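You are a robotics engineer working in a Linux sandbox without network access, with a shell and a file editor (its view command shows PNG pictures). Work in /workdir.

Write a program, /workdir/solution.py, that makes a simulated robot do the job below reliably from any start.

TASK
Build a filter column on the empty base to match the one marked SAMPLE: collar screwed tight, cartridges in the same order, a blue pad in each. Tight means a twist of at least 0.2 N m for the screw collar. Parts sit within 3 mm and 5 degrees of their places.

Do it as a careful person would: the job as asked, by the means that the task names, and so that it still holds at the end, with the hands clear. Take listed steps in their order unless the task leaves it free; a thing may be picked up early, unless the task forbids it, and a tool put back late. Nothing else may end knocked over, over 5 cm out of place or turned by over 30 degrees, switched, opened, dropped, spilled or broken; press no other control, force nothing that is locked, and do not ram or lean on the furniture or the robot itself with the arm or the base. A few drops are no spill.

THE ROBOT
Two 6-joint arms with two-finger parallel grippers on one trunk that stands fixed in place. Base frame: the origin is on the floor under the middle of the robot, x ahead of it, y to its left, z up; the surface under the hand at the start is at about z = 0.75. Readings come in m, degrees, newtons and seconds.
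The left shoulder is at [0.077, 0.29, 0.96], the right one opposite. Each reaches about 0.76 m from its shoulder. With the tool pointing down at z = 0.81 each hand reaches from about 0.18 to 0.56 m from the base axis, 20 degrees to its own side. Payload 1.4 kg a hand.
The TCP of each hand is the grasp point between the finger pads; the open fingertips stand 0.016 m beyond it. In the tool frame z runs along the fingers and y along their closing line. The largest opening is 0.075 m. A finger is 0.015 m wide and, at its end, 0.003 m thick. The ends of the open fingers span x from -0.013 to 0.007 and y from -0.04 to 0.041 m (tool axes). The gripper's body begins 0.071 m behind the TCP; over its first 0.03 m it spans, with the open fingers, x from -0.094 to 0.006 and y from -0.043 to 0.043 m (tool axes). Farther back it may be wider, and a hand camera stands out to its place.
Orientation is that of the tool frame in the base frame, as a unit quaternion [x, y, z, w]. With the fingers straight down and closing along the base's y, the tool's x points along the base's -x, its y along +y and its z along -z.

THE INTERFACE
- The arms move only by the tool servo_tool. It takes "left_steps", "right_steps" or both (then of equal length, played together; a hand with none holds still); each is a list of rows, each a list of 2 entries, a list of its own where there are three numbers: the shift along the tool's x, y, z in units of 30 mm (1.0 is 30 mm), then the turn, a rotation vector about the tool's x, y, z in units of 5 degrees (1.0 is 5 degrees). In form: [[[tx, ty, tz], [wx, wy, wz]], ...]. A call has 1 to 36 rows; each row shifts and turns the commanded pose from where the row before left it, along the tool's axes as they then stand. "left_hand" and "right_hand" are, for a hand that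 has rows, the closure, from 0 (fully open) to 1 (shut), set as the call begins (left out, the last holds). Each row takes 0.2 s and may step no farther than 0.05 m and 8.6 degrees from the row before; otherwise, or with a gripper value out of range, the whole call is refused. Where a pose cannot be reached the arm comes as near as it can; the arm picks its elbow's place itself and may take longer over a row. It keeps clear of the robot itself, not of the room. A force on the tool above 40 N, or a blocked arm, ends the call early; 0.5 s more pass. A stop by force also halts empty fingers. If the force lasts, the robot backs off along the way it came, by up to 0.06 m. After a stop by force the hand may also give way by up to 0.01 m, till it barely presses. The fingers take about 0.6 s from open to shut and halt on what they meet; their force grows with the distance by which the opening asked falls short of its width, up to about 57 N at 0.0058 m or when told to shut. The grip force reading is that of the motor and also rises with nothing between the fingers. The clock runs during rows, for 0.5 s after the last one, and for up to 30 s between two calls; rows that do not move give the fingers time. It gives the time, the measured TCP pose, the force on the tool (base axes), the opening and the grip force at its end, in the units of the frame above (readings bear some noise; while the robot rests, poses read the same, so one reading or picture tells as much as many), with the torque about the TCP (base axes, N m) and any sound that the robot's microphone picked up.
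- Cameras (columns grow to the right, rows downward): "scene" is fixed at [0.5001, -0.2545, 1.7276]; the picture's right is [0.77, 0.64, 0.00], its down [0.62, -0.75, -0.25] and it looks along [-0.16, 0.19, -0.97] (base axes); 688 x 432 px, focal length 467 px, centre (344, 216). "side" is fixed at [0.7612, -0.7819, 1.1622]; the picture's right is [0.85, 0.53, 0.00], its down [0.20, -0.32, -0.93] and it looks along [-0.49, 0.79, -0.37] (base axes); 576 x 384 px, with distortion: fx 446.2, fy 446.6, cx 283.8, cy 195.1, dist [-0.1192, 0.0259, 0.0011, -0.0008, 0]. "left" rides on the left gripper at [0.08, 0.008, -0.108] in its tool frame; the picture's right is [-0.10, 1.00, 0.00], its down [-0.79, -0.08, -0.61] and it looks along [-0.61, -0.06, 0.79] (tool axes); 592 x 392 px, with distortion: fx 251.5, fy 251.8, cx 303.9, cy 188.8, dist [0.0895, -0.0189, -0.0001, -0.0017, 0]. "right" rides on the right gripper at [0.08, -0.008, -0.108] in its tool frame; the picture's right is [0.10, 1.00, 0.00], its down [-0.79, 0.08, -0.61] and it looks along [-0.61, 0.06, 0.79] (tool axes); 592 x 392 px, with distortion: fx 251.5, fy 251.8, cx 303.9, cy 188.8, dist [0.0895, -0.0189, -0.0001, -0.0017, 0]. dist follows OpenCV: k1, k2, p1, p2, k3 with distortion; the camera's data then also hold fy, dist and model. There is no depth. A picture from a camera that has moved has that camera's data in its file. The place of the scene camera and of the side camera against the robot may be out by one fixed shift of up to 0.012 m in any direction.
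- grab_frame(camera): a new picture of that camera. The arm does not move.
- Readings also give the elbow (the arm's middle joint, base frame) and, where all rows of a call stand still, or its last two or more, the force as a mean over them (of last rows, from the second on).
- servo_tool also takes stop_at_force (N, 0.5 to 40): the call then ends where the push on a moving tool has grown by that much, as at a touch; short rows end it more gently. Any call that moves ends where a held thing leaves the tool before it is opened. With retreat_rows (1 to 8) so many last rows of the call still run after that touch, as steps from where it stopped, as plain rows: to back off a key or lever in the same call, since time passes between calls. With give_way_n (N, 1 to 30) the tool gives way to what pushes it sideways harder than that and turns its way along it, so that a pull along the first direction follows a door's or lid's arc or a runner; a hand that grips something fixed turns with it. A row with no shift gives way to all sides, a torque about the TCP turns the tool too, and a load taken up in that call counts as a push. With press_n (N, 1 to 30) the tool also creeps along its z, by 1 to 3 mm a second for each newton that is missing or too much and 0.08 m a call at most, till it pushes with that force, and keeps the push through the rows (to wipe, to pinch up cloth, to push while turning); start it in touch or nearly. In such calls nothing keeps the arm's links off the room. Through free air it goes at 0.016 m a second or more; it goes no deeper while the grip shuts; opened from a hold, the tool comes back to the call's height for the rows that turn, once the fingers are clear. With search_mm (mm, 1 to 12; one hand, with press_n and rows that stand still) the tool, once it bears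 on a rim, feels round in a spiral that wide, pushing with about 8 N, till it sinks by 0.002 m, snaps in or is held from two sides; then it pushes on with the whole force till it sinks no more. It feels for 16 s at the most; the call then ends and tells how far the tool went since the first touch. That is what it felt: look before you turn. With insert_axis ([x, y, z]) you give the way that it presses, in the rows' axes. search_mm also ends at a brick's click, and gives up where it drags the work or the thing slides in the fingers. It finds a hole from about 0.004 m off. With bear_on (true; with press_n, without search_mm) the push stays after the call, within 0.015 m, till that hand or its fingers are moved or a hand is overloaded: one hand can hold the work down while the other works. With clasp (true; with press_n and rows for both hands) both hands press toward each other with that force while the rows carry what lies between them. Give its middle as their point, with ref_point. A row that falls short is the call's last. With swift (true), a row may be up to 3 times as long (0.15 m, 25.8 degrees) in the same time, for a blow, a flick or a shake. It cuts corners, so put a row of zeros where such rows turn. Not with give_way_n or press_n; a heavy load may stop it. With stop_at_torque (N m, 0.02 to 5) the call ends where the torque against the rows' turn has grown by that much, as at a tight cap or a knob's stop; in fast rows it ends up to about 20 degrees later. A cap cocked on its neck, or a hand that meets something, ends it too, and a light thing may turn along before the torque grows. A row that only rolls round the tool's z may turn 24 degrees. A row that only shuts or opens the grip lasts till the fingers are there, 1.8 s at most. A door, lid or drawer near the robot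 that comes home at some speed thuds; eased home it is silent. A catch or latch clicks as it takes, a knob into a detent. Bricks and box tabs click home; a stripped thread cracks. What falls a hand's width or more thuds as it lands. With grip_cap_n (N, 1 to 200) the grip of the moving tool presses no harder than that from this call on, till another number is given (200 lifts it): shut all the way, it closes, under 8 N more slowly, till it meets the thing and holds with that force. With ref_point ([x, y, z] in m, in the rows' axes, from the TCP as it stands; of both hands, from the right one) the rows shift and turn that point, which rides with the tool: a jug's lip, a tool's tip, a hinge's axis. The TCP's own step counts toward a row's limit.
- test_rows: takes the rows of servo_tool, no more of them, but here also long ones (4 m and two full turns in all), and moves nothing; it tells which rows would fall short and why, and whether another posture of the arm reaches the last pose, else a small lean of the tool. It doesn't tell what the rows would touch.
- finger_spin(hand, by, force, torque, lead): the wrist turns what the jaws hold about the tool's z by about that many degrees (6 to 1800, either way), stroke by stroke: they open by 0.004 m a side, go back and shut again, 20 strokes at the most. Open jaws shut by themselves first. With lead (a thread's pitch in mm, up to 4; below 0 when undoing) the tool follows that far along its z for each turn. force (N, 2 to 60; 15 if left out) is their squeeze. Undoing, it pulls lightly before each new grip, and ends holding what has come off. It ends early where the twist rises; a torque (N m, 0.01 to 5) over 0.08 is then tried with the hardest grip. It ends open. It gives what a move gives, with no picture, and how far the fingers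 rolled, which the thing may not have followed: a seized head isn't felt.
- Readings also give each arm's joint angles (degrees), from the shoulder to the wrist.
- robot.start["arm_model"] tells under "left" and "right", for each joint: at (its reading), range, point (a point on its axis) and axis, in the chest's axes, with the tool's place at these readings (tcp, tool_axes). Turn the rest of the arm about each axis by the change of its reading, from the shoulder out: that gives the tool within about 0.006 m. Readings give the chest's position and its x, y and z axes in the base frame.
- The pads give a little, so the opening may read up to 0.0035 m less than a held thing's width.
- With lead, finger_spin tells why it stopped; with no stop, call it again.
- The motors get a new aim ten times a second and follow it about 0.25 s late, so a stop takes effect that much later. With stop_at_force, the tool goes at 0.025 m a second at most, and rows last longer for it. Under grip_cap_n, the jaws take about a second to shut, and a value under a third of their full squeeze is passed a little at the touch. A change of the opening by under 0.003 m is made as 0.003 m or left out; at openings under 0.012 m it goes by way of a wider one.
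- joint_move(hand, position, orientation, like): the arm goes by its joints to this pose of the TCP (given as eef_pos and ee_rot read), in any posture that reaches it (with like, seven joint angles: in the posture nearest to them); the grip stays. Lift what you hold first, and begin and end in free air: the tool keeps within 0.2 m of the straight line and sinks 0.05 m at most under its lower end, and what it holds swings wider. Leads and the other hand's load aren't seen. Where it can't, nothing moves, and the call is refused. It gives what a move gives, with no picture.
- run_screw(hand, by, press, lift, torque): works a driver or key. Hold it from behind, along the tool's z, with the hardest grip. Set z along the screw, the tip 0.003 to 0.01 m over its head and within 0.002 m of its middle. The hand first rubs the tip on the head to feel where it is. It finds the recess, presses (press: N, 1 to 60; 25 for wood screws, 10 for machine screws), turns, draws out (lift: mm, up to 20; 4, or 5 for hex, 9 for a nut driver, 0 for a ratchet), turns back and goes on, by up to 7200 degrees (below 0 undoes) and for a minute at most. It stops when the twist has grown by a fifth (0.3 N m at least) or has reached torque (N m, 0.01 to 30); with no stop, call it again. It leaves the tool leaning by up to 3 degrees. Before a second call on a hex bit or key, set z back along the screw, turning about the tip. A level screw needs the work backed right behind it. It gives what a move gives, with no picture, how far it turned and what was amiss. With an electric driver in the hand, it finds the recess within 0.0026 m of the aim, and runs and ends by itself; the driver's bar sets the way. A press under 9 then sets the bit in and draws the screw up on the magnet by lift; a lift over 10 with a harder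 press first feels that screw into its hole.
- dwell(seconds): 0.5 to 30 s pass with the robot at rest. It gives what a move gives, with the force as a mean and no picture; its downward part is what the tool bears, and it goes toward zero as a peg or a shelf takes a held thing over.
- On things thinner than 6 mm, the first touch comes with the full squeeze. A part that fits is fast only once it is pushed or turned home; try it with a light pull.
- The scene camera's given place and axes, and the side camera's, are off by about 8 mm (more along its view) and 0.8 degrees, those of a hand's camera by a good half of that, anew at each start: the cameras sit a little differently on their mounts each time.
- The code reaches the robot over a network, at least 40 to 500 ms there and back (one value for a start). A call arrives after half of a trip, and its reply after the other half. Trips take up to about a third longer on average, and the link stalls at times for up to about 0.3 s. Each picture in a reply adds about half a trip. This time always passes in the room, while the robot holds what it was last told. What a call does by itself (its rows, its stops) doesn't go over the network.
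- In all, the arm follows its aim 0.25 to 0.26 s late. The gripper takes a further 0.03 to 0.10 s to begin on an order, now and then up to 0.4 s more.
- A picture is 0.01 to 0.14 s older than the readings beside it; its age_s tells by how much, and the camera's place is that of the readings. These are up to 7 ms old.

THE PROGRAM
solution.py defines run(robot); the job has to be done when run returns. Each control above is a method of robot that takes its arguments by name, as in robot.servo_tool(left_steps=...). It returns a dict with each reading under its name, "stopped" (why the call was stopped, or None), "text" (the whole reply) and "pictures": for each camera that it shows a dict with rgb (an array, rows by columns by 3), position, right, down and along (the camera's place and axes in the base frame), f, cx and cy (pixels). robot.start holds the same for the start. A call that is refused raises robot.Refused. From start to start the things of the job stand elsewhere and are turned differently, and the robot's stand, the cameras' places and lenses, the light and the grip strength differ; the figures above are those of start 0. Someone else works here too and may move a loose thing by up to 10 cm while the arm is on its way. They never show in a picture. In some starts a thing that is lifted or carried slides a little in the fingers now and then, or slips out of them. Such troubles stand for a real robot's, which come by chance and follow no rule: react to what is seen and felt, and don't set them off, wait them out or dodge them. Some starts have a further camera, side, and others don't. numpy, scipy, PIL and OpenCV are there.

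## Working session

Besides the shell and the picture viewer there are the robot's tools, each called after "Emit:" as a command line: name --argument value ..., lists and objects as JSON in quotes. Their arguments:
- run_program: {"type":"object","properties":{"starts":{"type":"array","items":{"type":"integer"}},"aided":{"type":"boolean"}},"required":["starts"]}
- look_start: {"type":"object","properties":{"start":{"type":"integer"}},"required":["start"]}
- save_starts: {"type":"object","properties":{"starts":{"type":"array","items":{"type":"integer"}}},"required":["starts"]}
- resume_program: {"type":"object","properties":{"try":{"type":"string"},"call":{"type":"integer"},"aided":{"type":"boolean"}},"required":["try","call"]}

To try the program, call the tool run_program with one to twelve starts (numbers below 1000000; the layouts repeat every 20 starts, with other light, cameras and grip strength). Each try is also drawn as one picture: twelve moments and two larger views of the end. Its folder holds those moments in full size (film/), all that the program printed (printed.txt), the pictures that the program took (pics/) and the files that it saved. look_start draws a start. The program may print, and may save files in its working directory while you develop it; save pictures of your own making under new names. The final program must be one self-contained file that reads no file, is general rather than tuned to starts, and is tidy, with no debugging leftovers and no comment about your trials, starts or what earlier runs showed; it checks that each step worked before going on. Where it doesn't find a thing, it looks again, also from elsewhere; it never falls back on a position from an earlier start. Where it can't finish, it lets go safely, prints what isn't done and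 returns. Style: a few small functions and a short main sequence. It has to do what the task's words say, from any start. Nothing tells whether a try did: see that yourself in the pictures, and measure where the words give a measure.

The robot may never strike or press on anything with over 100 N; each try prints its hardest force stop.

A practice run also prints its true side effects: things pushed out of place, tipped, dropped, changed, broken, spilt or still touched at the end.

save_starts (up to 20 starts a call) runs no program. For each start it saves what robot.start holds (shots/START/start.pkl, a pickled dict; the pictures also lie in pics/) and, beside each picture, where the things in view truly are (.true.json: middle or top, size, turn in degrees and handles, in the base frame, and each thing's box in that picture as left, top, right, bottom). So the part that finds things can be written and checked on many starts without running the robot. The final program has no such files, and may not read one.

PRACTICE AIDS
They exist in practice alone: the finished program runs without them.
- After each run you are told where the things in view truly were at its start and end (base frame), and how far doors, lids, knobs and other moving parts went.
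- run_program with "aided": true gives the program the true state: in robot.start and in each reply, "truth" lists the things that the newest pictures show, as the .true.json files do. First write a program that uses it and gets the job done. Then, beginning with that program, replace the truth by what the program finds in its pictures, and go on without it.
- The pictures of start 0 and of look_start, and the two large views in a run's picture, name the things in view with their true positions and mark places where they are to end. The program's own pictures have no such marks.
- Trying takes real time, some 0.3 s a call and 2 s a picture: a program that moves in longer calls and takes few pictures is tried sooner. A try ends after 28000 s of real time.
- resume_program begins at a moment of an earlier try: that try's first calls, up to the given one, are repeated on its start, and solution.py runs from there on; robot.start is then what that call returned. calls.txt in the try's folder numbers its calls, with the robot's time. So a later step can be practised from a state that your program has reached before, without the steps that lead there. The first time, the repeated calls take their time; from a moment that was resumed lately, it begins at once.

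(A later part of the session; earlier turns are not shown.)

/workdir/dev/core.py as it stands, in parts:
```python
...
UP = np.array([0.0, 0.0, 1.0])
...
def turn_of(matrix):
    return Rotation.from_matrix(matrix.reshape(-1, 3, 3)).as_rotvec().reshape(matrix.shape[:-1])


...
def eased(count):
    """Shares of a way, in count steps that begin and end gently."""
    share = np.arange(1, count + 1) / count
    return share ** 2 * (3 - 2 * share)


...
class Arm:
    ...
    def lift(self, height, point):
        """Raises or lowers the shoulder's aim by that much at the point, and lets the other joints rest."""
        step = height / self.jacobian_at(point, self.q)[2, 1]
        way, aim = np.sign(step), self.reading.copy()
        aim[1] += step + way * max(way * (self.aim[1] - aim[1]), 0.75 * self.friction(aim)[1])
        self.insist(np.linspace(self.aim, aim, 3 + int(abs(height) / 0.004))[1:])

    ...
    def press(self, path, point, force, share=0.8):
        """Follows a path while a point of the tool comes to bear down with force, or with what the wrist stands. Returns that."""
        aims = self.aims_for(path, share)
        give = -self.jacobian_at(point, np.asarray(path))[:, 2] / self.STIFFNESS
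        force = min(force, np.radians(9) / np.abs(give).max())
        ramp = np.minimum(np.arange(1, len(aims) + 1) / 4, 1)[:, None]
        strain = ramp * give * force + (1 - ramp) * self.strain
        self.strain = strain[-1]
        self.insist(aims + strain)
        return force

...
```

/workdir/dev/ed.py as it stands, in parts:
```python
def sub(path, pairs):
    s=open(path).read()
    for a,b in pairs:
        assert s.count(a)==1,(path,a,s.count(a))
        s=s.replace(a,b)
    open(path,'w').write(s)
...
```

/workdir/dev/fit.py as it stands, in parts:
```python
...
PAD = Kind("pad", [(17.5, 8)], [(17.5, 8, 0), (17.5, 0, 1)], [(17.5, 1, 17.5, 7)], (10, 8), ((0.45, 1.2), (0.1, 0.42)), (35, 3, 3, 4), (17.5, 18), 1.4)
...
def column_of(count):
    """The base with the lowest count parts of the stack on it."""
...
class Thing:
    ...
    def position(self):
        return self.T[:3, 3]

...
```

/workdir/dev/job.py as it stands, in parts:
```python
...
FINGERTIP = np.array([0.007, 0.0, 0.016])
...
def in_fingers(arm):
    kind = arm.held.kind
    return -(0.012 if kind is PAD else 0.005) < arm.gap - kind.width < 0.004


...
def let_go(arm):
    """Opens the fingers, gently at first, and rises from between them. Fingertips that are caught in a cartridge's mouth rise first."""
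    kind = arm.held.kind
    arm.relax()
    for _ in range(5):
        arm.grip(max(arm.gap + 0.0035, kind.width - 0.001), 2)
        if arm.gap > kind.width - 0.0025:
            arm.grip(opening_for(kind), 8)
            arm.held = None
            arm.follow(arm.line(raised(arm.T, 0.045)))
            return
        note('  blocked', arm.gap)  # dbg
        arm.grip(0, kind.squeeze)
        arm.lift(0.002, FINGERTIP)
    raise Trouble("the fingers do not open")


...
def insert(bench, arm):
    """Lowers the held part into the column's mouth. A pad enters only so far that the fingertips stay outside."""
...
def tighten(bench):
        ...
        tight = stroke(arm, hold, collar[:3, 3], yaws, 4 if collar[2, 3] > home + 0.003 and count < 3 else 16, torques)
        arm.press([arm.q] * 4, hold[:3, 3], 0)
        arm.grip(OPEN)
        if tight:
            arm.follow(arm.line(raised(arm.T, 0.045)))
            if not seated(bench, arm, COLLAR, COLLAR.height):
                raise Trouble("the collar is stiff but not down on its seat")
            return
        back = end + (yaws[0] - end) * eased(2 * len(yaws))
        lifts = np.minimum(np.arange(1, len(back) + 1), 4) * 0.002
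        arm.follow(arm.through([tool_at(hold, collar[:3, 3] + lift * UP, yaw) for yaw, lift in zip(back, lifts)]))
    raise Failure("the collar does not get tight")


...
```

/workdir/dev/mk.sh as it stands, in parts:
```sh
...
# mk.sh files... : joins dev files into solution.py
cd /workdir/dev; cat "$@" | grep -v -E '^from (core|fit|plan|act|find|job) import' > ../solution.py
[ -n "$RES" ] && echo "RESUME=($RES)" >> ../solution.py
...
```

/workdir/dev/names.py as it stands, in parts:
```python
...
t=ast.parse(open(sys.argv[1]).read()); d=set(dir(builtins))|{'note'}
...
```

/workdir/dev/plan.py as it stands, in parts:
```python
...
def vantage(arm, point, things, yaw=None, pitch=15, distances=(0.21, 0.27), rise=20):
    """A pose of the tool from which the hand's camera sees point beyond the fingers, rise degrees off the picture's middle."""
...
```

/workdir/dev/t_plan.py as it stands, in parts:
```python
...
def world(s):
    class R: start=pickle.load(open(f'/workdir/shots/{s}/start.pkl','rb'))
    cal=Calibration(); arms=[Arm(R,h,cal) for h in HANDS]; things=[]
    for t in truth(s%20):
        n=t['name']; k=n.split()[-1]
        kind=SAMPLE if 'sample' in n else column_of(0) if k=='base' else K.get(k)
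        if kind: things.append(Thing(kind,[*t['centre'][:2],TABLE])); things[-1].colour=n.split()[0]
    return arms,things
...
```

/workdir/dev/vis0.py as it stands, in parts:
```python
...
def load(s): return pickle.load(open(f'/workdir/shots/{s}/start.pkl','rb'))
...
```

```bash
cd /workdir/dev; cat > /tmp/e.py <<'E'
import sys; sys.path.insert(0,'/workdir/dev')
from ed import *
sub('job.py',[('''        back = end + (yaws[0] - end) * eased(2 * len(yaws))
''','''        end = np.degrees(turn_of((arm.T @ hold)[:3, :3])[2])
        back = end + (yaws[0] - end) * eased(2 * len(yaws))
''')])
E
python /tmp/e.py; ./mk.sh core.py fit.py find.py plan.py act.py harness.py job.py; python names.py ../solution.py; python -c "
from t_plan import *
from job import *
arms,things=world(13); col=[t for t in things if t.colour=='column'][0]; col.kind=column_of(2)
p=[t for t in things if t.kind is PAD and t.position[0]>0.6][0]
T=vantage(arms[0],p.position+0.008*UP,things,-40,20); print(np.degrees(np.arctan2(T[1,2],T[0,2])),T[:3,3])
"
```

```text
undefined set() unused ['run']Traceback (most recent call last):
  File "<string>", line 3, in <module>
    from job import *
ModuleNotFoundError: No module named 'job'
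```

Emit:
run_program --starts '[213,215,233,235,221,232,234,226]'

```text
start 213: the program ran to its end; ended at 870 s after 555 calls; force stops 0; side effects: none; picture: runs/036_start213/film.png
truly, at the start (base frame, m): column base middle [0.54, -0.172, 0.778], turned -91.0 degrees; quartz cartridge middle [0.555, -0.376, 0.772], turned 121.0 degrees; strainer pad middle [0.382, -0.112, 0.754], turned 3.0 degrees; carbon cartridge middle [0.419, -0.385, 0.772], turned -166.0 degrees; strainer pad middle [0.456, 0.21, 0.754], turned -17.0 degrees; porcelain cartridge middle [0.428, -0.302, 0.772], turned -94.0 degrees; strainer pad middle [0.391, 0.134, 0.754], turned -116.0 degrees; granite cartridge middle [0.506, -0.455, 0.772], turned -126.0 degrees; strainer pad middle [0.637, -0.145, 0.754], turned -85.0 degrees; filling hopper middle [0.533, -0.3, 0.769], turned 178.0 degrees; dust cover middle [0.423, -0.193, 0.762], turned -102.0 degrees; screw collar middle [0.475, -0.049, 0.761], turned -146.0 degrees; sample column middle [0.511, 0.088, 0.88], turned -93.0 degrees
truly, at the end (base frame, m): column base middle [0.539, -0.173, 0.778], turned -92.0 degrees; quartz cartridge middle [0.539, -0.173, 0.832], turned -179.0 degrees; strainer pad middle [0.539, -0.173, 0.912], turned -7.0 degrees; carbon cartridge middle [0.539, -0.173, 0.868], turned -148.0 degrees; strainer pad middle [0.538, -0.172, 0.948], turned -36.0 degrees; porcelain cartridge middle [0.539, -0.173, 0.904], turned -74.0 degrees; strainer pad middle [0.539, -0.173, 0.876], turned -146.0 degrees; granite cartridge middle [0.539, -0.173, 0.94], turned -82.0 degrees; strainer pad middle [0.538, -0.173, 0.84], turned -57.0 degrees; filling hopper middle [0.54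, -0.173, 0.973], turned -162.0 degrees; dust cover middle [0.54, -0.172, 0.997], turned -102.0 degrees; screw collar middle [0.539, -0.173, 0.807], turned 8.0 degrees
truly, parts that move: lamp button slides from 0 (shut) to 3 (open) mm: -0 at the start, -0 to -0 on the way, -0 at the end
The column is built.

start 215: the program ran to its end; ended at 1013 s after 629 calls; force stops 0; side effects: none; picture: runs/036_start215/film.png
truly, at the start (base frame, m): column base middle [0.639, -0.164, 0.778], turned 76.0 degrees; quartz cartridge middle [0.53, -0.238, 0.772], turned 93.0 degrees; strainer pad middle [0.402, 0.078, 0.754], turned -137.0 degrees; carbon cartridge middle [0.566, -0.309, 0.772], turned 45.0 degrees; strainer pad middle [0.668, -0.026, 0.754], turned 54.0 degrees; porcelain cartridge middle [0.484, -0.46, 0.772], turned -52.0 degrees; strainer pad middle [0.441, 0.201, 0.754], turned 85.0 degrees; granite cartridge middle [0.555, -0.437, 0.772], turned -16.0 degrees; strainer pad middle [0.588, -0.031, 0.754], turned 34.0 degrees; filling hopper middle [0.49, -0.129, 0.769], turned 22.0 degrees; dust cover middle [0.404, -0.304, 0.762], turned -119.0 degrees; screw collar middle [0.442, -0.033, 0.761], turned 26.0 degrees; sample column middle [0.513, 0.099, 0.88], turned -100.0 degrees
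truly, at the end (base frame, m): column base middle [0.64, -0.164, 0.778], turned 75.0 degrees; quartz cartridge middle [0.639, -0.163, 0.832], turned 112.0 degrees; strainer pad middle [0.64, -0.163, 0.876], turned -178.0 degrees; carbon cartridge middle [0.64, -0.164, 0.868], turned 57.0 degrees; strainer pad middle [0.638, -0.164, 0.948], turned 66.0 degrees; porcelain cartridge middle [0.639, -0.164, 0.904], turned -7.0 degrees; strainer pad middle [0.639, -0.163, 0.912], turned 69.0 degrees; granite cartridge middle [0.64, -0.164, 0.94], turned 20.0 degrees; strainer pad middle [0.639, -0.163, 0.84], turned 32.0 degrees; filling hopper middle [0.639, -0.164, 0.973], turned 12.0 degrees; dust cover middle [0.639, -0.164, 0.997], turned -79.0 degrees; screw collar middle [0.64, -0.164, 0.807], turned -174.0 degrees
truly, parts that move: lamp button slides from 0 (shut) to 3 (open) mm: -0 at the start, -0 to -0 on the way, -0 at the end; lamp head turns from 0 (shut) to 45 (open) degrees: -0 at the start, -0 to -0 on the way, -0 at the end
The column is built.

start 233: the program ran to its end; ended at 912 s after 563 calls; force stops 0; side effects: none; picture: runs/036_start233/film.png
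truly, at the start (base frame, m): column base middle [0.54, -0.172, 0.778], turned -91.0 degrees; quartz cartridge middle [0.555, -0.376, 0.772], turned 121.0 degrees; strainer pad middle [0.382, -0.112, 0.754], turned 3.0 degrees; carbon cartridge middle [0.419, -0.385, 0.772], turned -166.0 degrees; strainer pad middle [0.456, 0.21, 0.754], turned -17.0 degrees; porcelain cartridge middle [0.428, -0.302, 0.772], turned -94.0 degrees; strainer pad middle [0.391, 0.134, 0.754], turned -116.0 degrees; granite cartridge middle [0.506, -0.455, 0.772], turned -126.0 degrees; strainer pad middle [0.637, -0.145, 0.754], turned -85.0 degrees; filling hopper middle [0.533, -0.3, 0.769], turned 178.0 degrees; dust cover middle [0.423, -0.193, 0.762], turned -102.0 degrees; screw collar middle [0.475, -0.049, 0.761], turned -146.0 degrees; sample column middle [0.511, 0.088, 0.88], turned -93.0 degrees
truly, at the end (base frame, m): column base middle [0.54, -0.173, 0.778], turned -91.0 degrees; quartz cartridge middle [0.54, -0.173, 0.832], turned -179.0 degrees; strainer pad middle [0.541, -0.173, 0.912], turned -7.0 degrees; carbon cartridge middle [0.54, -0.173, 0.868], turned -135.0 degrees; strainer pad middle [0.539, -0.173, 0.948], turned -40.0 degrees; porcelain cartridge middle [0.54, -0.173, 0.904], turned -74.0 degrees; strainer pad middle [0.541, -0.173, 0.876], turned -148.0 degrees; granite cartridge middle [0.54, -0.173, 0.94], turned -86.0 degrees; strainer pad middle [0.539, -0.173, 0.84], turned -57.0 degrees; filling hopper middle [0.54, -0.173, 0.973], turned -162.0 degrees; dust cover middle [0.541, -0.173, 0.997], turned -102.0 degrees; screw collar middle [0.54, -0.173, 0.807], turned 10.0 degrees
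truly, parts that move: lamp button slides from 0 (shut) to 3 (open) mm: -0 at the start, -0 to -0 on the way, -0 at the end; lamp head turns from 0 (shut) to 45 (open) degrees: -0 at the start, -0 to -0 on the way, -0 at the end
The column is built.

start 235: the program ran to its end; ended at 1030 s after 650 calls; force stops 0; side effects: none; picture: runs/036_start235/film.png
truly, at the start (base frame, m): column base middle [0.639, -0.164, 0.778], turned 76.0 degrees; quartz cartridge middle [0.53, -0.238, 0.772], turned 93.0 degrees; strainer pad middle [0.402, 0.078, 0.754], turned -137.0 degrees; carbon cartridge middle [0.566, -0.309, 0.772], turned 45.0 degrees; strainer pad middle [0.668, -0.026, 0.754], turned 54.0 degrees; porcelain cartridge middle [0.484, -0.46, 0.772], turned -52.0 degrees; strainer pad middle [0.441, 0.201, 0.754], turned 85.0 degrees; granite cartridge middle [0.555, -0.437, 0.772], turned -16.0 degrees; strainer pad middle [0.588, -0.031, 0.754], turned 34.0 degrees; filling hopper middle [0.49, -0.129, 0.769], turned 22.0 degrees; dust cover middle [0.404, -0.304, 0.762], turned -119.0 degrees; screw collar middle [0.442, -0.033, 0.761], turned 26.0 degrees; sample column middle [0.513, 0.099, 0.88], turned -100.0 degrees
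truly, at the end (base frame, m): column base middle [0.639, -0.165, 0.778], turned 74.0 degrees; quartz cartridge middle [0.638, -0.165, 0.832], turned 114.0 degrees; strainer pad middle [0.637, -0.165, 0.876], turned -179.0 degrees; carbon cartridge middle [0.638, -0.165, 0.868], turned 56.0 degrees; strainer pad middle [0.637, -0.165, 0.948], turned 55.0 degrees; porcelain cartridge middle [0.638, -0.165, 0.904], turned -22.0 degrees; strainer pad middle [0.638, -0.165, 0.912], turned 54.0 degrees; granite cartridge middle [0.638, -0.164, 0.94], turned 14.0 degrees; strainer pad middle [0.638, -0.165, 0.84], turned 33.0 degrees; filling hopper middle [0.638, -0.164, 0.973], turned 14.0 degrees; dust cover middle [0.637, -0.165, 0.997], turned -79.0 degrees; screw collar middle [0.639, -0.165, 0.807], turned -172.0 degrees
truly, parts that move: lamp button slides from 0 (shut) to 3 (open) mm: -0 at the start, -0 to -0 on the way, -0 at the end; lamp head turns from 0 (shut) to 45 (open) degrees: -0 at the start, -0 to -0 on the way, -0 at the end
Mishap: the right arm was stopped: stopped in row 3 (right hand): the arm was blocked; the commanded pose is now the measured one.
The column is built.

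start 221: the program ran to its end; ended at 1069 s after 645 calls; force stops 0; side effects: none; picture: runs/036_start221/film.png
truly, at the start (base frame, m): column base middle [0.544, -0.007, 0.778], turned -21.0 degrees; quartz cartridge middle [0.38, -0.208, 0.772], turned 16.0 degrees; strainer pad middle [0.37, 0.269, 0.754], turned 56.0 degrees; carbon cartridge middle [0.45, -0.134, 0.772], turned 141.0 degrees; strainer pad middle [0.363, 0.189, 0.754], turned 164.0 degrees; porcelain cartridge middle [0.467, -0.232, 0.772], turned 120.0 degrees; strainer pad middle [0.602, 0.127, 0.754], turned -16.0 degrees; granite cartridge middle [0.499, -0.325, 0.772], turned 55.0 degrees; strainer pad middle [0.313, 0.114, 0.754], turned 97.0 degrees; filling hopper middle [0.498, 0.152, 0.769], turned -17.0 degrees; dust cover middle [0.358, -0.079, 0.762], turned 7.0 degrees; screw collar middle [0.342, 0.033, 0.761], turned -72.0 degrees; sample column middle [0.468, 0.304, 0.88], turned -89.0 degrees; porcelain sand sachet middle [0.625, -0.29, 0.758]; small bag middle [0.7, -0.167, 0.753], turned -94.0 degrees
truly, at the end (base frame, m): column base middle [0.542, -0.007, 0.778], turned -23.0 degrees; quartz cartridge middle [0.542, -0.007, 0.832], turned 25.0 degrees; strainer pad middle [0.54, -0.005, 0.948], turned 26.0 degrees; carbon cartridge middle [0.541, -0.007, 0.868], turned 153.0 degrees; strainer pad middle [0.541, -0.007, 0.912], turned 135.0 degrees; porcelain cartridge middle [0.541, -0.006, 0.904], turned 135.0 degrees; strainer pad middle [0.542, -0.006, 0.84], turned -57.0 degrees; granite cartridge middle [0.541, -0.006, 0.94], turned 85.0 degrees; strainer pad middle [0.541, -0.006, 0.876], turned 68.0 degrees; filling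 hopper middle [0.541, -0.005, 0.973], turned -37.0 degrees; dust cover middle [0.54, -0.005, 0.997], turned -13.0 degrees; screw collar middle [0.542, -0.007, 0.807], turned 90.0 degrees; sample column middle [0.468, 0.304, 0.88], turned -89.0 degrees; foam disc middle [0.633, -0.564, 0.767], turned 83.0 degrees; quartz sand sachet middle [0.641, -0.501, 0.759]; filter tube middle [0.648, -0.566, 0.769], turned 83.0 degrees
truly, parts that move: lamp button slides from 0 (shut) to 3 (open) mm: -0 at the start, -0 to -0 on the way, -0 at the end; lamp head turns from 0 (shut) to 45 (open) degrees: -0 at the start, -0 to -0 on the way, -0 at the end
The column is built.

start 232: the program ran to its end; ended at 1049 s after 653 calls; force stops 0; side effects: none; picture: runs/036_start232/film.png
truly, at the start (base frame, m): column base middle [0.589, -0.092, 0.778], turned -69.0 degrees; quartz cartridge middle [0.377, -0.324, 0.772], turned -178.0 degrees; strainer pad middle [0.495, 0.054, 0.754], turned 20.0 degrees; carbon cartridge middle [0.38, -0.221, 0.772], turned 102.0 degrees; strainer pad middle [0.362, 0.341, 0.754], turned -33.0 degrees; porcelain cartridge middle [0.524, -0.227, 0.772], turned 128.0 degrees; strainer pad middle [0.568, 0.129, 0.754], turned 63.0 degrees; granite cartridge middle [0.449, -0.16, 0.772], turned -116.0 degrees; strainer pad middle [0.374, 0.279, 0.754], turned -17.0 degrees; filling hopper middle [0.484, 0.138, 0.769], turned -104.0 degrees; dust cover middle [0.455, -0.061, 0.762], turned 5.0 degrees; screw collar middle [0.381, 0.052, 0.761], turned 69.0 degrees; sample column middle [0.488, 0.272, 0.88], turned -70.0 degrees
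truly, at the end (base frame, m): column base middle [0.588, -0.09, 0.778], turned -68.0 degrees; quartz cartridge middle [0.588, -0.091, 0.832], turned -158.0 degrees; strainer pad middle [0.589, -0.091, 0.912], turned -1.0 degrees; carbon cartridge middle [0.588, -0.09, 0.868], turned 112.0 degrees; strainer pad middle [0.587, -0.091, 0.84], turned -89.0 degrees; porcelain cartridge middle [0.589, -0.09, 0.904], turned 138.0 degrees; strainer pad middle [0.588, -0.09, 0.876], turned 10.0 degrees; granite cartridge middle [0.588, -0.09, 0.94], turned -116.0 degrees; strainer pad middle [0.587, -0.09, 0.948], turned -57.0 degrees; filling hopper middle [0.588, -0.09, 0.973], turned -131.0 degrees; dust cover middle [0.588, -0.089, 0.997], turned -4.0 degrees; screw collar middle [0.588, -0.09, 0.807], turned -141.0 degrees; sample column middle [0.488, 0.272, 0.88], turned -70.0 degrees
truly, parts that move: lamp button slides from 0 (shut) to 3 (open) mm: -0 at the start, -0 to -0 on the way, -0 at the end; lamp head turns from 0 (shut) to 45 (open) degrees: -0 at the start, -0 to -0 on the way, -0 at the end
The column is built.

start 234: the program ran to its end; ended at 1175 s after 704 calls; force stops 0; side effects: none; picture: runs/036_start234/film.png
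truly, at the start (base frame, m): column base middle [0.587, 0.05, 0.778], turned 71.0 degrees; quartz cartridge middle [0.414, -0.195, 0.772], turned 172.0 degrees; strainer pad middle [0.466, 0.144, 0.754], turned 51.0 degrees; carbon cartridge middle [0.424, -0.086, 0.772], turned 143.0 degrees; strainer pad middle [0.411, 0.296, 0.754], turned 88.0 degrees; porcelain cartridge middle [0.522, -0.112, 0.772], turned 94.0 degrees; strainer pad middle [0.387, 0.085, 0.754], turned -126.0 degrees; granite cartridge middle [0.496, -0.292, 0.772], turned 13.0 degrees; strainer pad middle [0.416, 0.222, 0.754], turned -69.0 degrees; filling hopper middle [0.572, 0.183, 0.769], turned 159.0 degrees; dust cover middle [0.527, -0.182, 0.762], turned 86.0 degrees; screw collar middle [0.448, 0.012, 0.761], turned -7.0 degrees; sample column middle [0.543, 0.302, 0.88], turned -92.0 degrees
truly, at the end (base frame, m): column base middle [0.587, 0.049, 0.778], turned 69.0 degrees; quartz cartridge middle [0.586, 0.049, 0.832], turned -179.0 degrees; strainer pad middle [0.586, 0.048, 0.948], turned 43.0 degrees; carbon cartridge middle [0.586, 0.049, 0.868], turned 143.0 degrees; strainer pad middle [0.585, 0.049, 0.876], turned 56.0 degrees; porcelain cartridge middle [0.587, 0.048, 0.904], turned 73.0 degrees; strainer pad middle [0.587, 0.048, 0.912], turned -126.0 degrees; granite cartridge middle [0.587, 0.048, 0.94], turned 43.0 degrees; strainer pad middle [0.585, 0.048, 0.84], turned -90.0 degrees; filling hopper middle [0.587, 0.048, 0.973], turned 119.0 degrees; dust cover middle [0.588, 0.048, 0.997], turned 106.0 degrees; screw collar middle [0.587, 0.049, 0.807], turned 157.0 degrees; sample column middle [0.543, 0.302, 0.88], turned -92.0 degrees
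truly, parts that move: lamp button slides from 0 (shut) to 3 (open) mm: -0 at the start, -0 to -0 on the way, -0 at the end; lamp head turns from 0 (shut) to 45 (open) degrees: -0 at the start, -0 to -0 on the way, -0 at the end
Mishap: the fingers do not open.
The column is built.

start 226: the program ran to its end; ended at 1233 s after 665 calls; force stops 0; side effects: none; picture: runs/036_start226/film.png
truly, at the start (base frame, m): column base middle [0.546, -0.052, 0.778], turned -3.0 degrees; quartz cartridge middle [0.379, -0.297, 0.772], turned -65.0 degrees; strainer pad middle [0.376, 0.32, 0.754], turned 32.0 degrees; carbon cartridge middle [0.475, -0.259, 0.772], turned 143.0 degrees; strainer pad middle [0.644, 0.106, 0.754], turned 175.0 degrees; porcelain cartridge middle [0.435, -0.162, 0.772], turned -9.0 degrees; strainer pad middle [0.376, 0.082, 0.754], turned 47.0 degrees; granite cartridge middle [0.527, -0.153, 0.772], turned -20.0 degrees; strainer pad middle [0.459, 0.16, 0.754], turned -15.0 degrees; filling hopper middle [0.559, 0.085, 0.769], turned 24.0 degrees; dust cover middle [0.368, -0.051, 0.762], turned -101.0 degrees; screw collar middle [0.455, 0.061, 0.761], turned -74.0 degrees; sample column middle [0.485, 0.282, 0.88], turned -82.0 degrees
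truly, at the end (base frame, m): column base middle [0.546, -0.052, 0.778], turned -4.0 degrees; quartz cartridge middle [0.545, -0.053, 0.832], turned -36.0 degrees; strainer pad middle [0.545, -0.055, 0.948], turned 82.0 degrees; carbon cartridge middle [0.546, -0.052, 0.868], turned 158.0 degrees; strainer pad middle [0.545, -0.053, 0.84], turned 145.0 degrees; porcelain cartridge middle [0.546, -0.053, 0.904], turned 0.0 degrees; strainer pad middle [0.546, -0.053, 0.876], turned 24.0 degrees; granite cartridge middle [0.545, -0.054, 0.94], turned -28.0 degrees; strainer pad middle [0.546, -0.054, 0.912], turned -45.0 degrees; filling hopper middle [0.545, -0.054, 0.973], turned 15.0 degrees; dust cover middle [0.546, -0.054, 0.997], turned -111.0 degrees; screw collar middle [0.546, -0.052, 0.807], turned 102.0 degrees; sample column middle [0.485, 0.282, 0.88], turned -82.0 degrees
truly, parts that move: lamp button slides from 0 (shut) to 3 (open) mm: -0 at the start, -0 to -0 on the way, -0 at the end; lamp head turns from 0 (shut) to 45 (open) degrees: -0 at the start, -0 to -0 on the way, -0 at the end
Mishap: the left arm was stopped: stopped in row 10 (left hand): the held thing left the tool; the commanded pose is now the measured one.
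Mishap: the left arm was stopped: stopped in row 31 (left hand): the held thing left the tool; the commanded pose is now the measured one.
The column is built.
```

```bash
cd /workdir/runs; for s in 235 234 226; do echo == $s; grep -vE 'band|refind' 036_start$s/notes.txt | grep -B14 -A8 TROUBLE | cut -c1-140; done; grep -h 'clear behind' 036*/notes.txt; grep '   turn' 036_start215/notes.txt | tail -12
```

```text
== 235
[125]    turn 10 0.15 0.02 [-3.69 -0.03 41.4 ] [5.5, -0.2, 10.8]
[126]    turn 0 0.13 0.00 [-3.7   0.63 39.96] [-6.8, -2.5, 15.0]
[127]    turn -10 0.09 -0.04 [-3.24  0.24 39.86] [-8.8, -2.7, 14.9]
[128]    turn -20 0.07 -0.06 [-3.14  0.39 39.75] [-7.2, -3.2, 16.6]
[129]    turn -30 0.09 -0.04 [-3.33  0.89 39.1 ] [-6.6, -2.9, 17.0]
[133]   sync [ 0.04 -0.03 -0.01  0.29 -0.1  -0.22] None
[134]   stroke 1.53 [-0.04 -0.26 47.97]
[135]    d 8.6 0.4 0.0 0.01 1
[136]    d 8.5 0.3 0.0 1.7 1
[137]    d -0.5 0.5 -0.0 1.21 1
[140]    turn 50 0.18 0.05 [-2.44 -0.04 42.78] [5.8, 0.1, 13.6]
[141]    turn 40 0.14 0.01 [-2.35  0.17 42.9 ] [3.9, -0.1, 14.2]
[142]    turn 30 0.14 0.01 [-2.    0.48 43.32] [4.5, 0.1, 12.2]
[143]    turn 20 0.12 -0.01 [-1.82  0.43 43.47] [5.7, 0.7, 12.1]
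[144] TROUBLE the right arm was stopped: stopped in row 3 (right hand): the arm was blocked; the commanded pose is now the measured one
[174] tighten right [ 60  50  40  30  20  10   0 -10 -20 -30] 40.0 309.7
[178]   stroke 1.57 [-0.11 -0.26 47.96]
[181]    d 5.8 0.1 0.0 -1.35 1
[182]    d 5.4 0.2 0.0 1.52 1
[183]    d 3.9 0.8 0.0 1.74 1
[184]    d -3.5 0.5 0.2 1.22 1
[187]    turn 50 0.16 0.04 [-3.26 -1.45 40.19] [5.2, -0.8, 14.1]
[188]    turn 40 0.17 0.05 [-3.37 -1.19 39.94] [4.6, 0.1, 13.5]
== 234
[466]    d 12.0 0.3 0.0 -1.11 5
[468]    d 9.6 0.5 0.0 1.12 6
[469]    d 9.0 0.7 0.0 1.61 6
[470]    d 2.1 0.5 -1.0 1.43 6
[471]    d 1.9 0.8 -1.1 1.56 6
[472]    d 1.8 0.7 -0.5 1.65 6
[473]    d 1.6 0.9 -1.0 1.84 6
[474]    d -6.5 0.7 -1.5 1.22 6
[474]  insert (0, 0) [-1.02  0.7  -6.48] depth -0.8 [ 1.8  -0.86] [-6.2, 2.8, 0.1]
[476]   blocked 0.031
[479]   blocked 0.0307
[482]   blocked 0.031
[485]   blocked 0.0314
[488]   blocked 0.0317
[490] TROUBLE the fingers do not open
[532]  sits pad 1.62 0.15 True False [ 0.56  0.78 -0.47] [-0.85 -0.04]
[532] fetch cartridge white [ 0.48 -0.29  0.75] right cost 3.2 yaw 0 pitch 50.0 False 918.1
[534]   sync [ 0.1   0.03  0.1  -0.29  0.01 -0.01] None
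[535]  confirm cartridge white True [0.79] [1.5  1.04 0.  ]
[537]  over 0.94 [-0.25 -0.34  0.  ] [-3.89  0.01 -4.19]
[540]    d 18.3 1.1 0.0 0.83 2
[541]    d 14.0 0.7 0.0 0.97 2
[542]    d 10.4 0.7 0.0 1.01 2
== 226
[297]    d -7.2 0.7 0.6 1.19 2
[297]  insert (0, 0) [-1.8  -0.22 -7.2 ] depth 7.5 [1.38 1.11] [-5.5, -3.0, 0.4]
[302]  sits cartridge 1.28 -0.05 True False [-0.83 -0.78  0.78] [0.1  0.23]
[302] fetch pad None [0.36 0.33 0.75] left cost 2.9 yaw -30 pitch 40.0 False 498.3
[306]  confirm pad None True [2.07] [0.78 0.23 0.  ]
[308]  over 2.20 [ 1.4  -0.46  0.  ] [-3.6  -1.59 -1.54]
[311]    d 16.3 0.1 0.0 0.72 2
[312]    d 12.5 0.3 0.0 0.84 2
[313]    d 9.0 0.3 0.0 0.96 2
[314]    d 4.6 0.3 0.0 0.9 2
[315]    d 2.2 0.6 0.1 0.9 2
[316]    d 1.6 0.9 0.0 1.1 2
[317]    d -0.6 1.1 0.1 0.95 2
[317]  at [ 0.1   0.82 -0.64] [0.17 0.01 0.15]
[319] TROUBLE the left arm was stopped: stopped in row 10 (left hand): the held thing left the tool; the commanded pose is now the measured 
[347] fetch pad None [0.37 0.33 0.75] left cost 2.9 yaw -30 pitch 40.0 False 662.9
[349]   sync [-0.11 -0.   -0.05 -0.39  0.04  0.03] None
[350]  confirm pad None True [2.04] [ 1.02 -0.01  0.  ]
[352]  over 2.19 [ 1.17 -0.34  0.  ] [-3.68 -1.47 -1.83]
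[356]    d 16.6 1.0 0.0 0.77 3
[357]    d 13.7 0.4 0.0 1.02 3
[358]    d 8.6 0.6 0.0 0.81 3
[359]    d 4.9 0.6 0.0 0.95 3
[360]    d 2.7 0.3 0.3 0.96 3
[361]    d -0.3 0.4 0.2 0.72 3
[361]  at [-0.09 -0.42 -0.3 ] [ 0.06 -0.11  0.18]
[364]   hold pad 29.7 [ 6.69  0.03 19.56] 2.00 2.17 [-0.13  0.31  0.35] 1.0 [0.65]
[365] TROUBLE the left arm was stopped: stopped in row 31 (left hand): the held thing left the tool; the commanded pose is now the measured 
[393] fetch pad None [0.37 0.09 0.75] right cost 1.0 yaw 50 pitch 35.0 False 764.7
[397]  confirm pad None True [2.26] [0.51 0.87 0.  ]
[399]  over 2.24 [0.63 1.62 0.  ] [-2.19 -2.21 -3.81]
[401]    d 12.3 0.2 0.0 1.06 1
[402]    d 8.8 0.5 0.0 1.27 1
[403]    d 5.6 0.5 0.0 1.38 1
[404]    d 1.2 0.9 0.1 1.14 1
[405]    d 1.1 1.1 -0.1 1.4 1
[188]    turn 40 0.15 0.02 [-3.7  -1.6  37.33] [3.0, -1.6, 13.5]
[189]    turn 30 0.14 0.01 [-3.76 -0.99 37.57] [4.4, -1.4, 13.4]
[190]    turn 20 0.15 0.02 [-3.62 -0.86 37.81] [5.4, 0.1, 12.0]
[191]    turn 10 0.14 0.01 [-3.75 -0.45 38.03] [0.3, 0.0, 9.3]
[192]    turn 0 0.10 -0.03 [-3.64 -0.18 36.31] [-10.3, -3.1, 16.5]
[193]    turn -10 0.16 0.03 [-3.67 -0.18 36.12] [-9.2, -3.3, 16.6]
[194]    turn -20 0.31 0.18 [-3.77  0.15 35.93] [-8.8, -3.7, 17.5]
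[195]    turn -23 0.36 0.23 [-4.27 -0.03 35.16] [-8.2, -5.3, 17.9]
[196]    turn -26 0.36 0.23 [-4.14  0.28 35.06] [-8.6, -4.1, 17.8]
[197]    turn -29 0.43 0.30 [-4.3   0.68 34.97] [-8.3, -5.1, 18.9]
[198]    turn -30 0.39 0.26 [-4.3   0.6  34.81] [-8.3, -3.8, 18.4]
[211]    turn 57 0.46 0.32 [-2.38 -1.04 41.03] [6.4, -1.4, 13.3]
```

```bash
cd /workdir/dev; python - <<'E'
import pickle,numpy as np
log=pickle.load(open('/workdir/runs/036_start234/log.pkl','rb'))
for n in range(472,495):
    name,kw,r=log[n]
    h=[h for h in('left','right') if h+'_steps' in kw]
    if h: h=h[0]; print(n,h,np.round(r[h+'_eef_pos'],4),r[h+'_finger_gap'],r[h+'_contact_force'],kw.get(h+'_hand'),r['stopped'])
E
```

```text
472 left [0.5793 0.0464 0.9545] 0.0298 [-0.4, 0.2, 3.5] None None
473 left [0.579  0.0463 0.9544] 0.0298 [-0.9, -0.3, 2.7] None None
474 left [0.5787 0.0467 0.9463] 0.0298 [-6.2, 2.8, 0.1] None None
475 left [0.5788 0.0463 0.9472] 0.0298 [3.4, -1.2, 2.3] None None
476 left [0.5788 0.0461 0.9473] 0.031 [5.4, -2.2, 2.8] 0.5466666666666666 None
477 left [0.5787 0.0463 0.947 ] 0.0 [1.2, -1.2, 1.2] 1.0 None
478 left [0.5784 0.0458 0.9482] 0.0 [8.2, -3.4, 0.0] None None
479 left [0.5785 0.0461 0.9484] 0.0307 [11.1, -4.9, 1.0] 0.5466666666666666 None
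480 left [0.5784 0.046  0.9486] 0.0 [10.9, -4.9, 1.2] 1.0 None
481 left [0.5781 0.0457 0.9486] 0.0 [5.3, -2.9, 0.1] None None
482 left [0.5782 0.0459 0.9489] 0.031 [7.0, -3.4, -0.2] 0.5466666666666666 None
483 left [0.578  0.0455 0.9492] 0.0 [7.1, -3.6, 0.4] 1.0 None
484 left [0.5779 0.0455 0.9493] 0.0 [3.6, -0.9, -1.5] None None
485 left [0.5781 0.0459 0.9497] 0.0314 [6.1, -3.4, -0.8] 0.5466666666666666 None
486 left [0.578  0.0456 0.9501] 0.0 [5.8, -2.3, -0.3] 1.0 None
487 left [0.5781 0.0459 0.9503] 0.0 [1.3, -0.2, -2.5] None None
488 left [0.5781 0.0461 0.9507] 0.0317 [1.6, -0.6, -2.8] 0.5466666666666666 None
489 left [0.5782 0.0458 0.9512] 0.0 [3.0, -2.1, -2.6] 1.0 None
490 left [0.5783 0.0459 0.9537] 0.0 [9.5, -5.0, 1.3] None None
491 right [ 0.2338 -0.5067  0.9307] 0.0669 [-2.6, 2.1, -1.8] None None
492 right [ 0.2342 -0.5064  0.9308] 0.0749 [-0.6, 1.8, -1.5] 0.0 None
494 left [0.5778 0.0454 0.9542] 0.0 [3.0, -0.2, 1.4] None None
```

```bash
cd /workdir/dev; cat > /tmp/e.py <<'E'
import sys; sys.path.insert(0,'/workdir/dev')
from ed import *
sub('core.py',[('np.radians(9) / np.abs(give)','np.radians(8) / np.abs(give)')])
sub('job.py',[('arm.lift(0.002, FINGERTIP)','arm.lift(0.003 if in_fingers(arm) else 0.015, FINGERTIP)')])
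E
python /tmp/e.py; ./mk.sh core.py fit.py find.py plan.py act.py harness.py job.py
```

```text
(no output)
```

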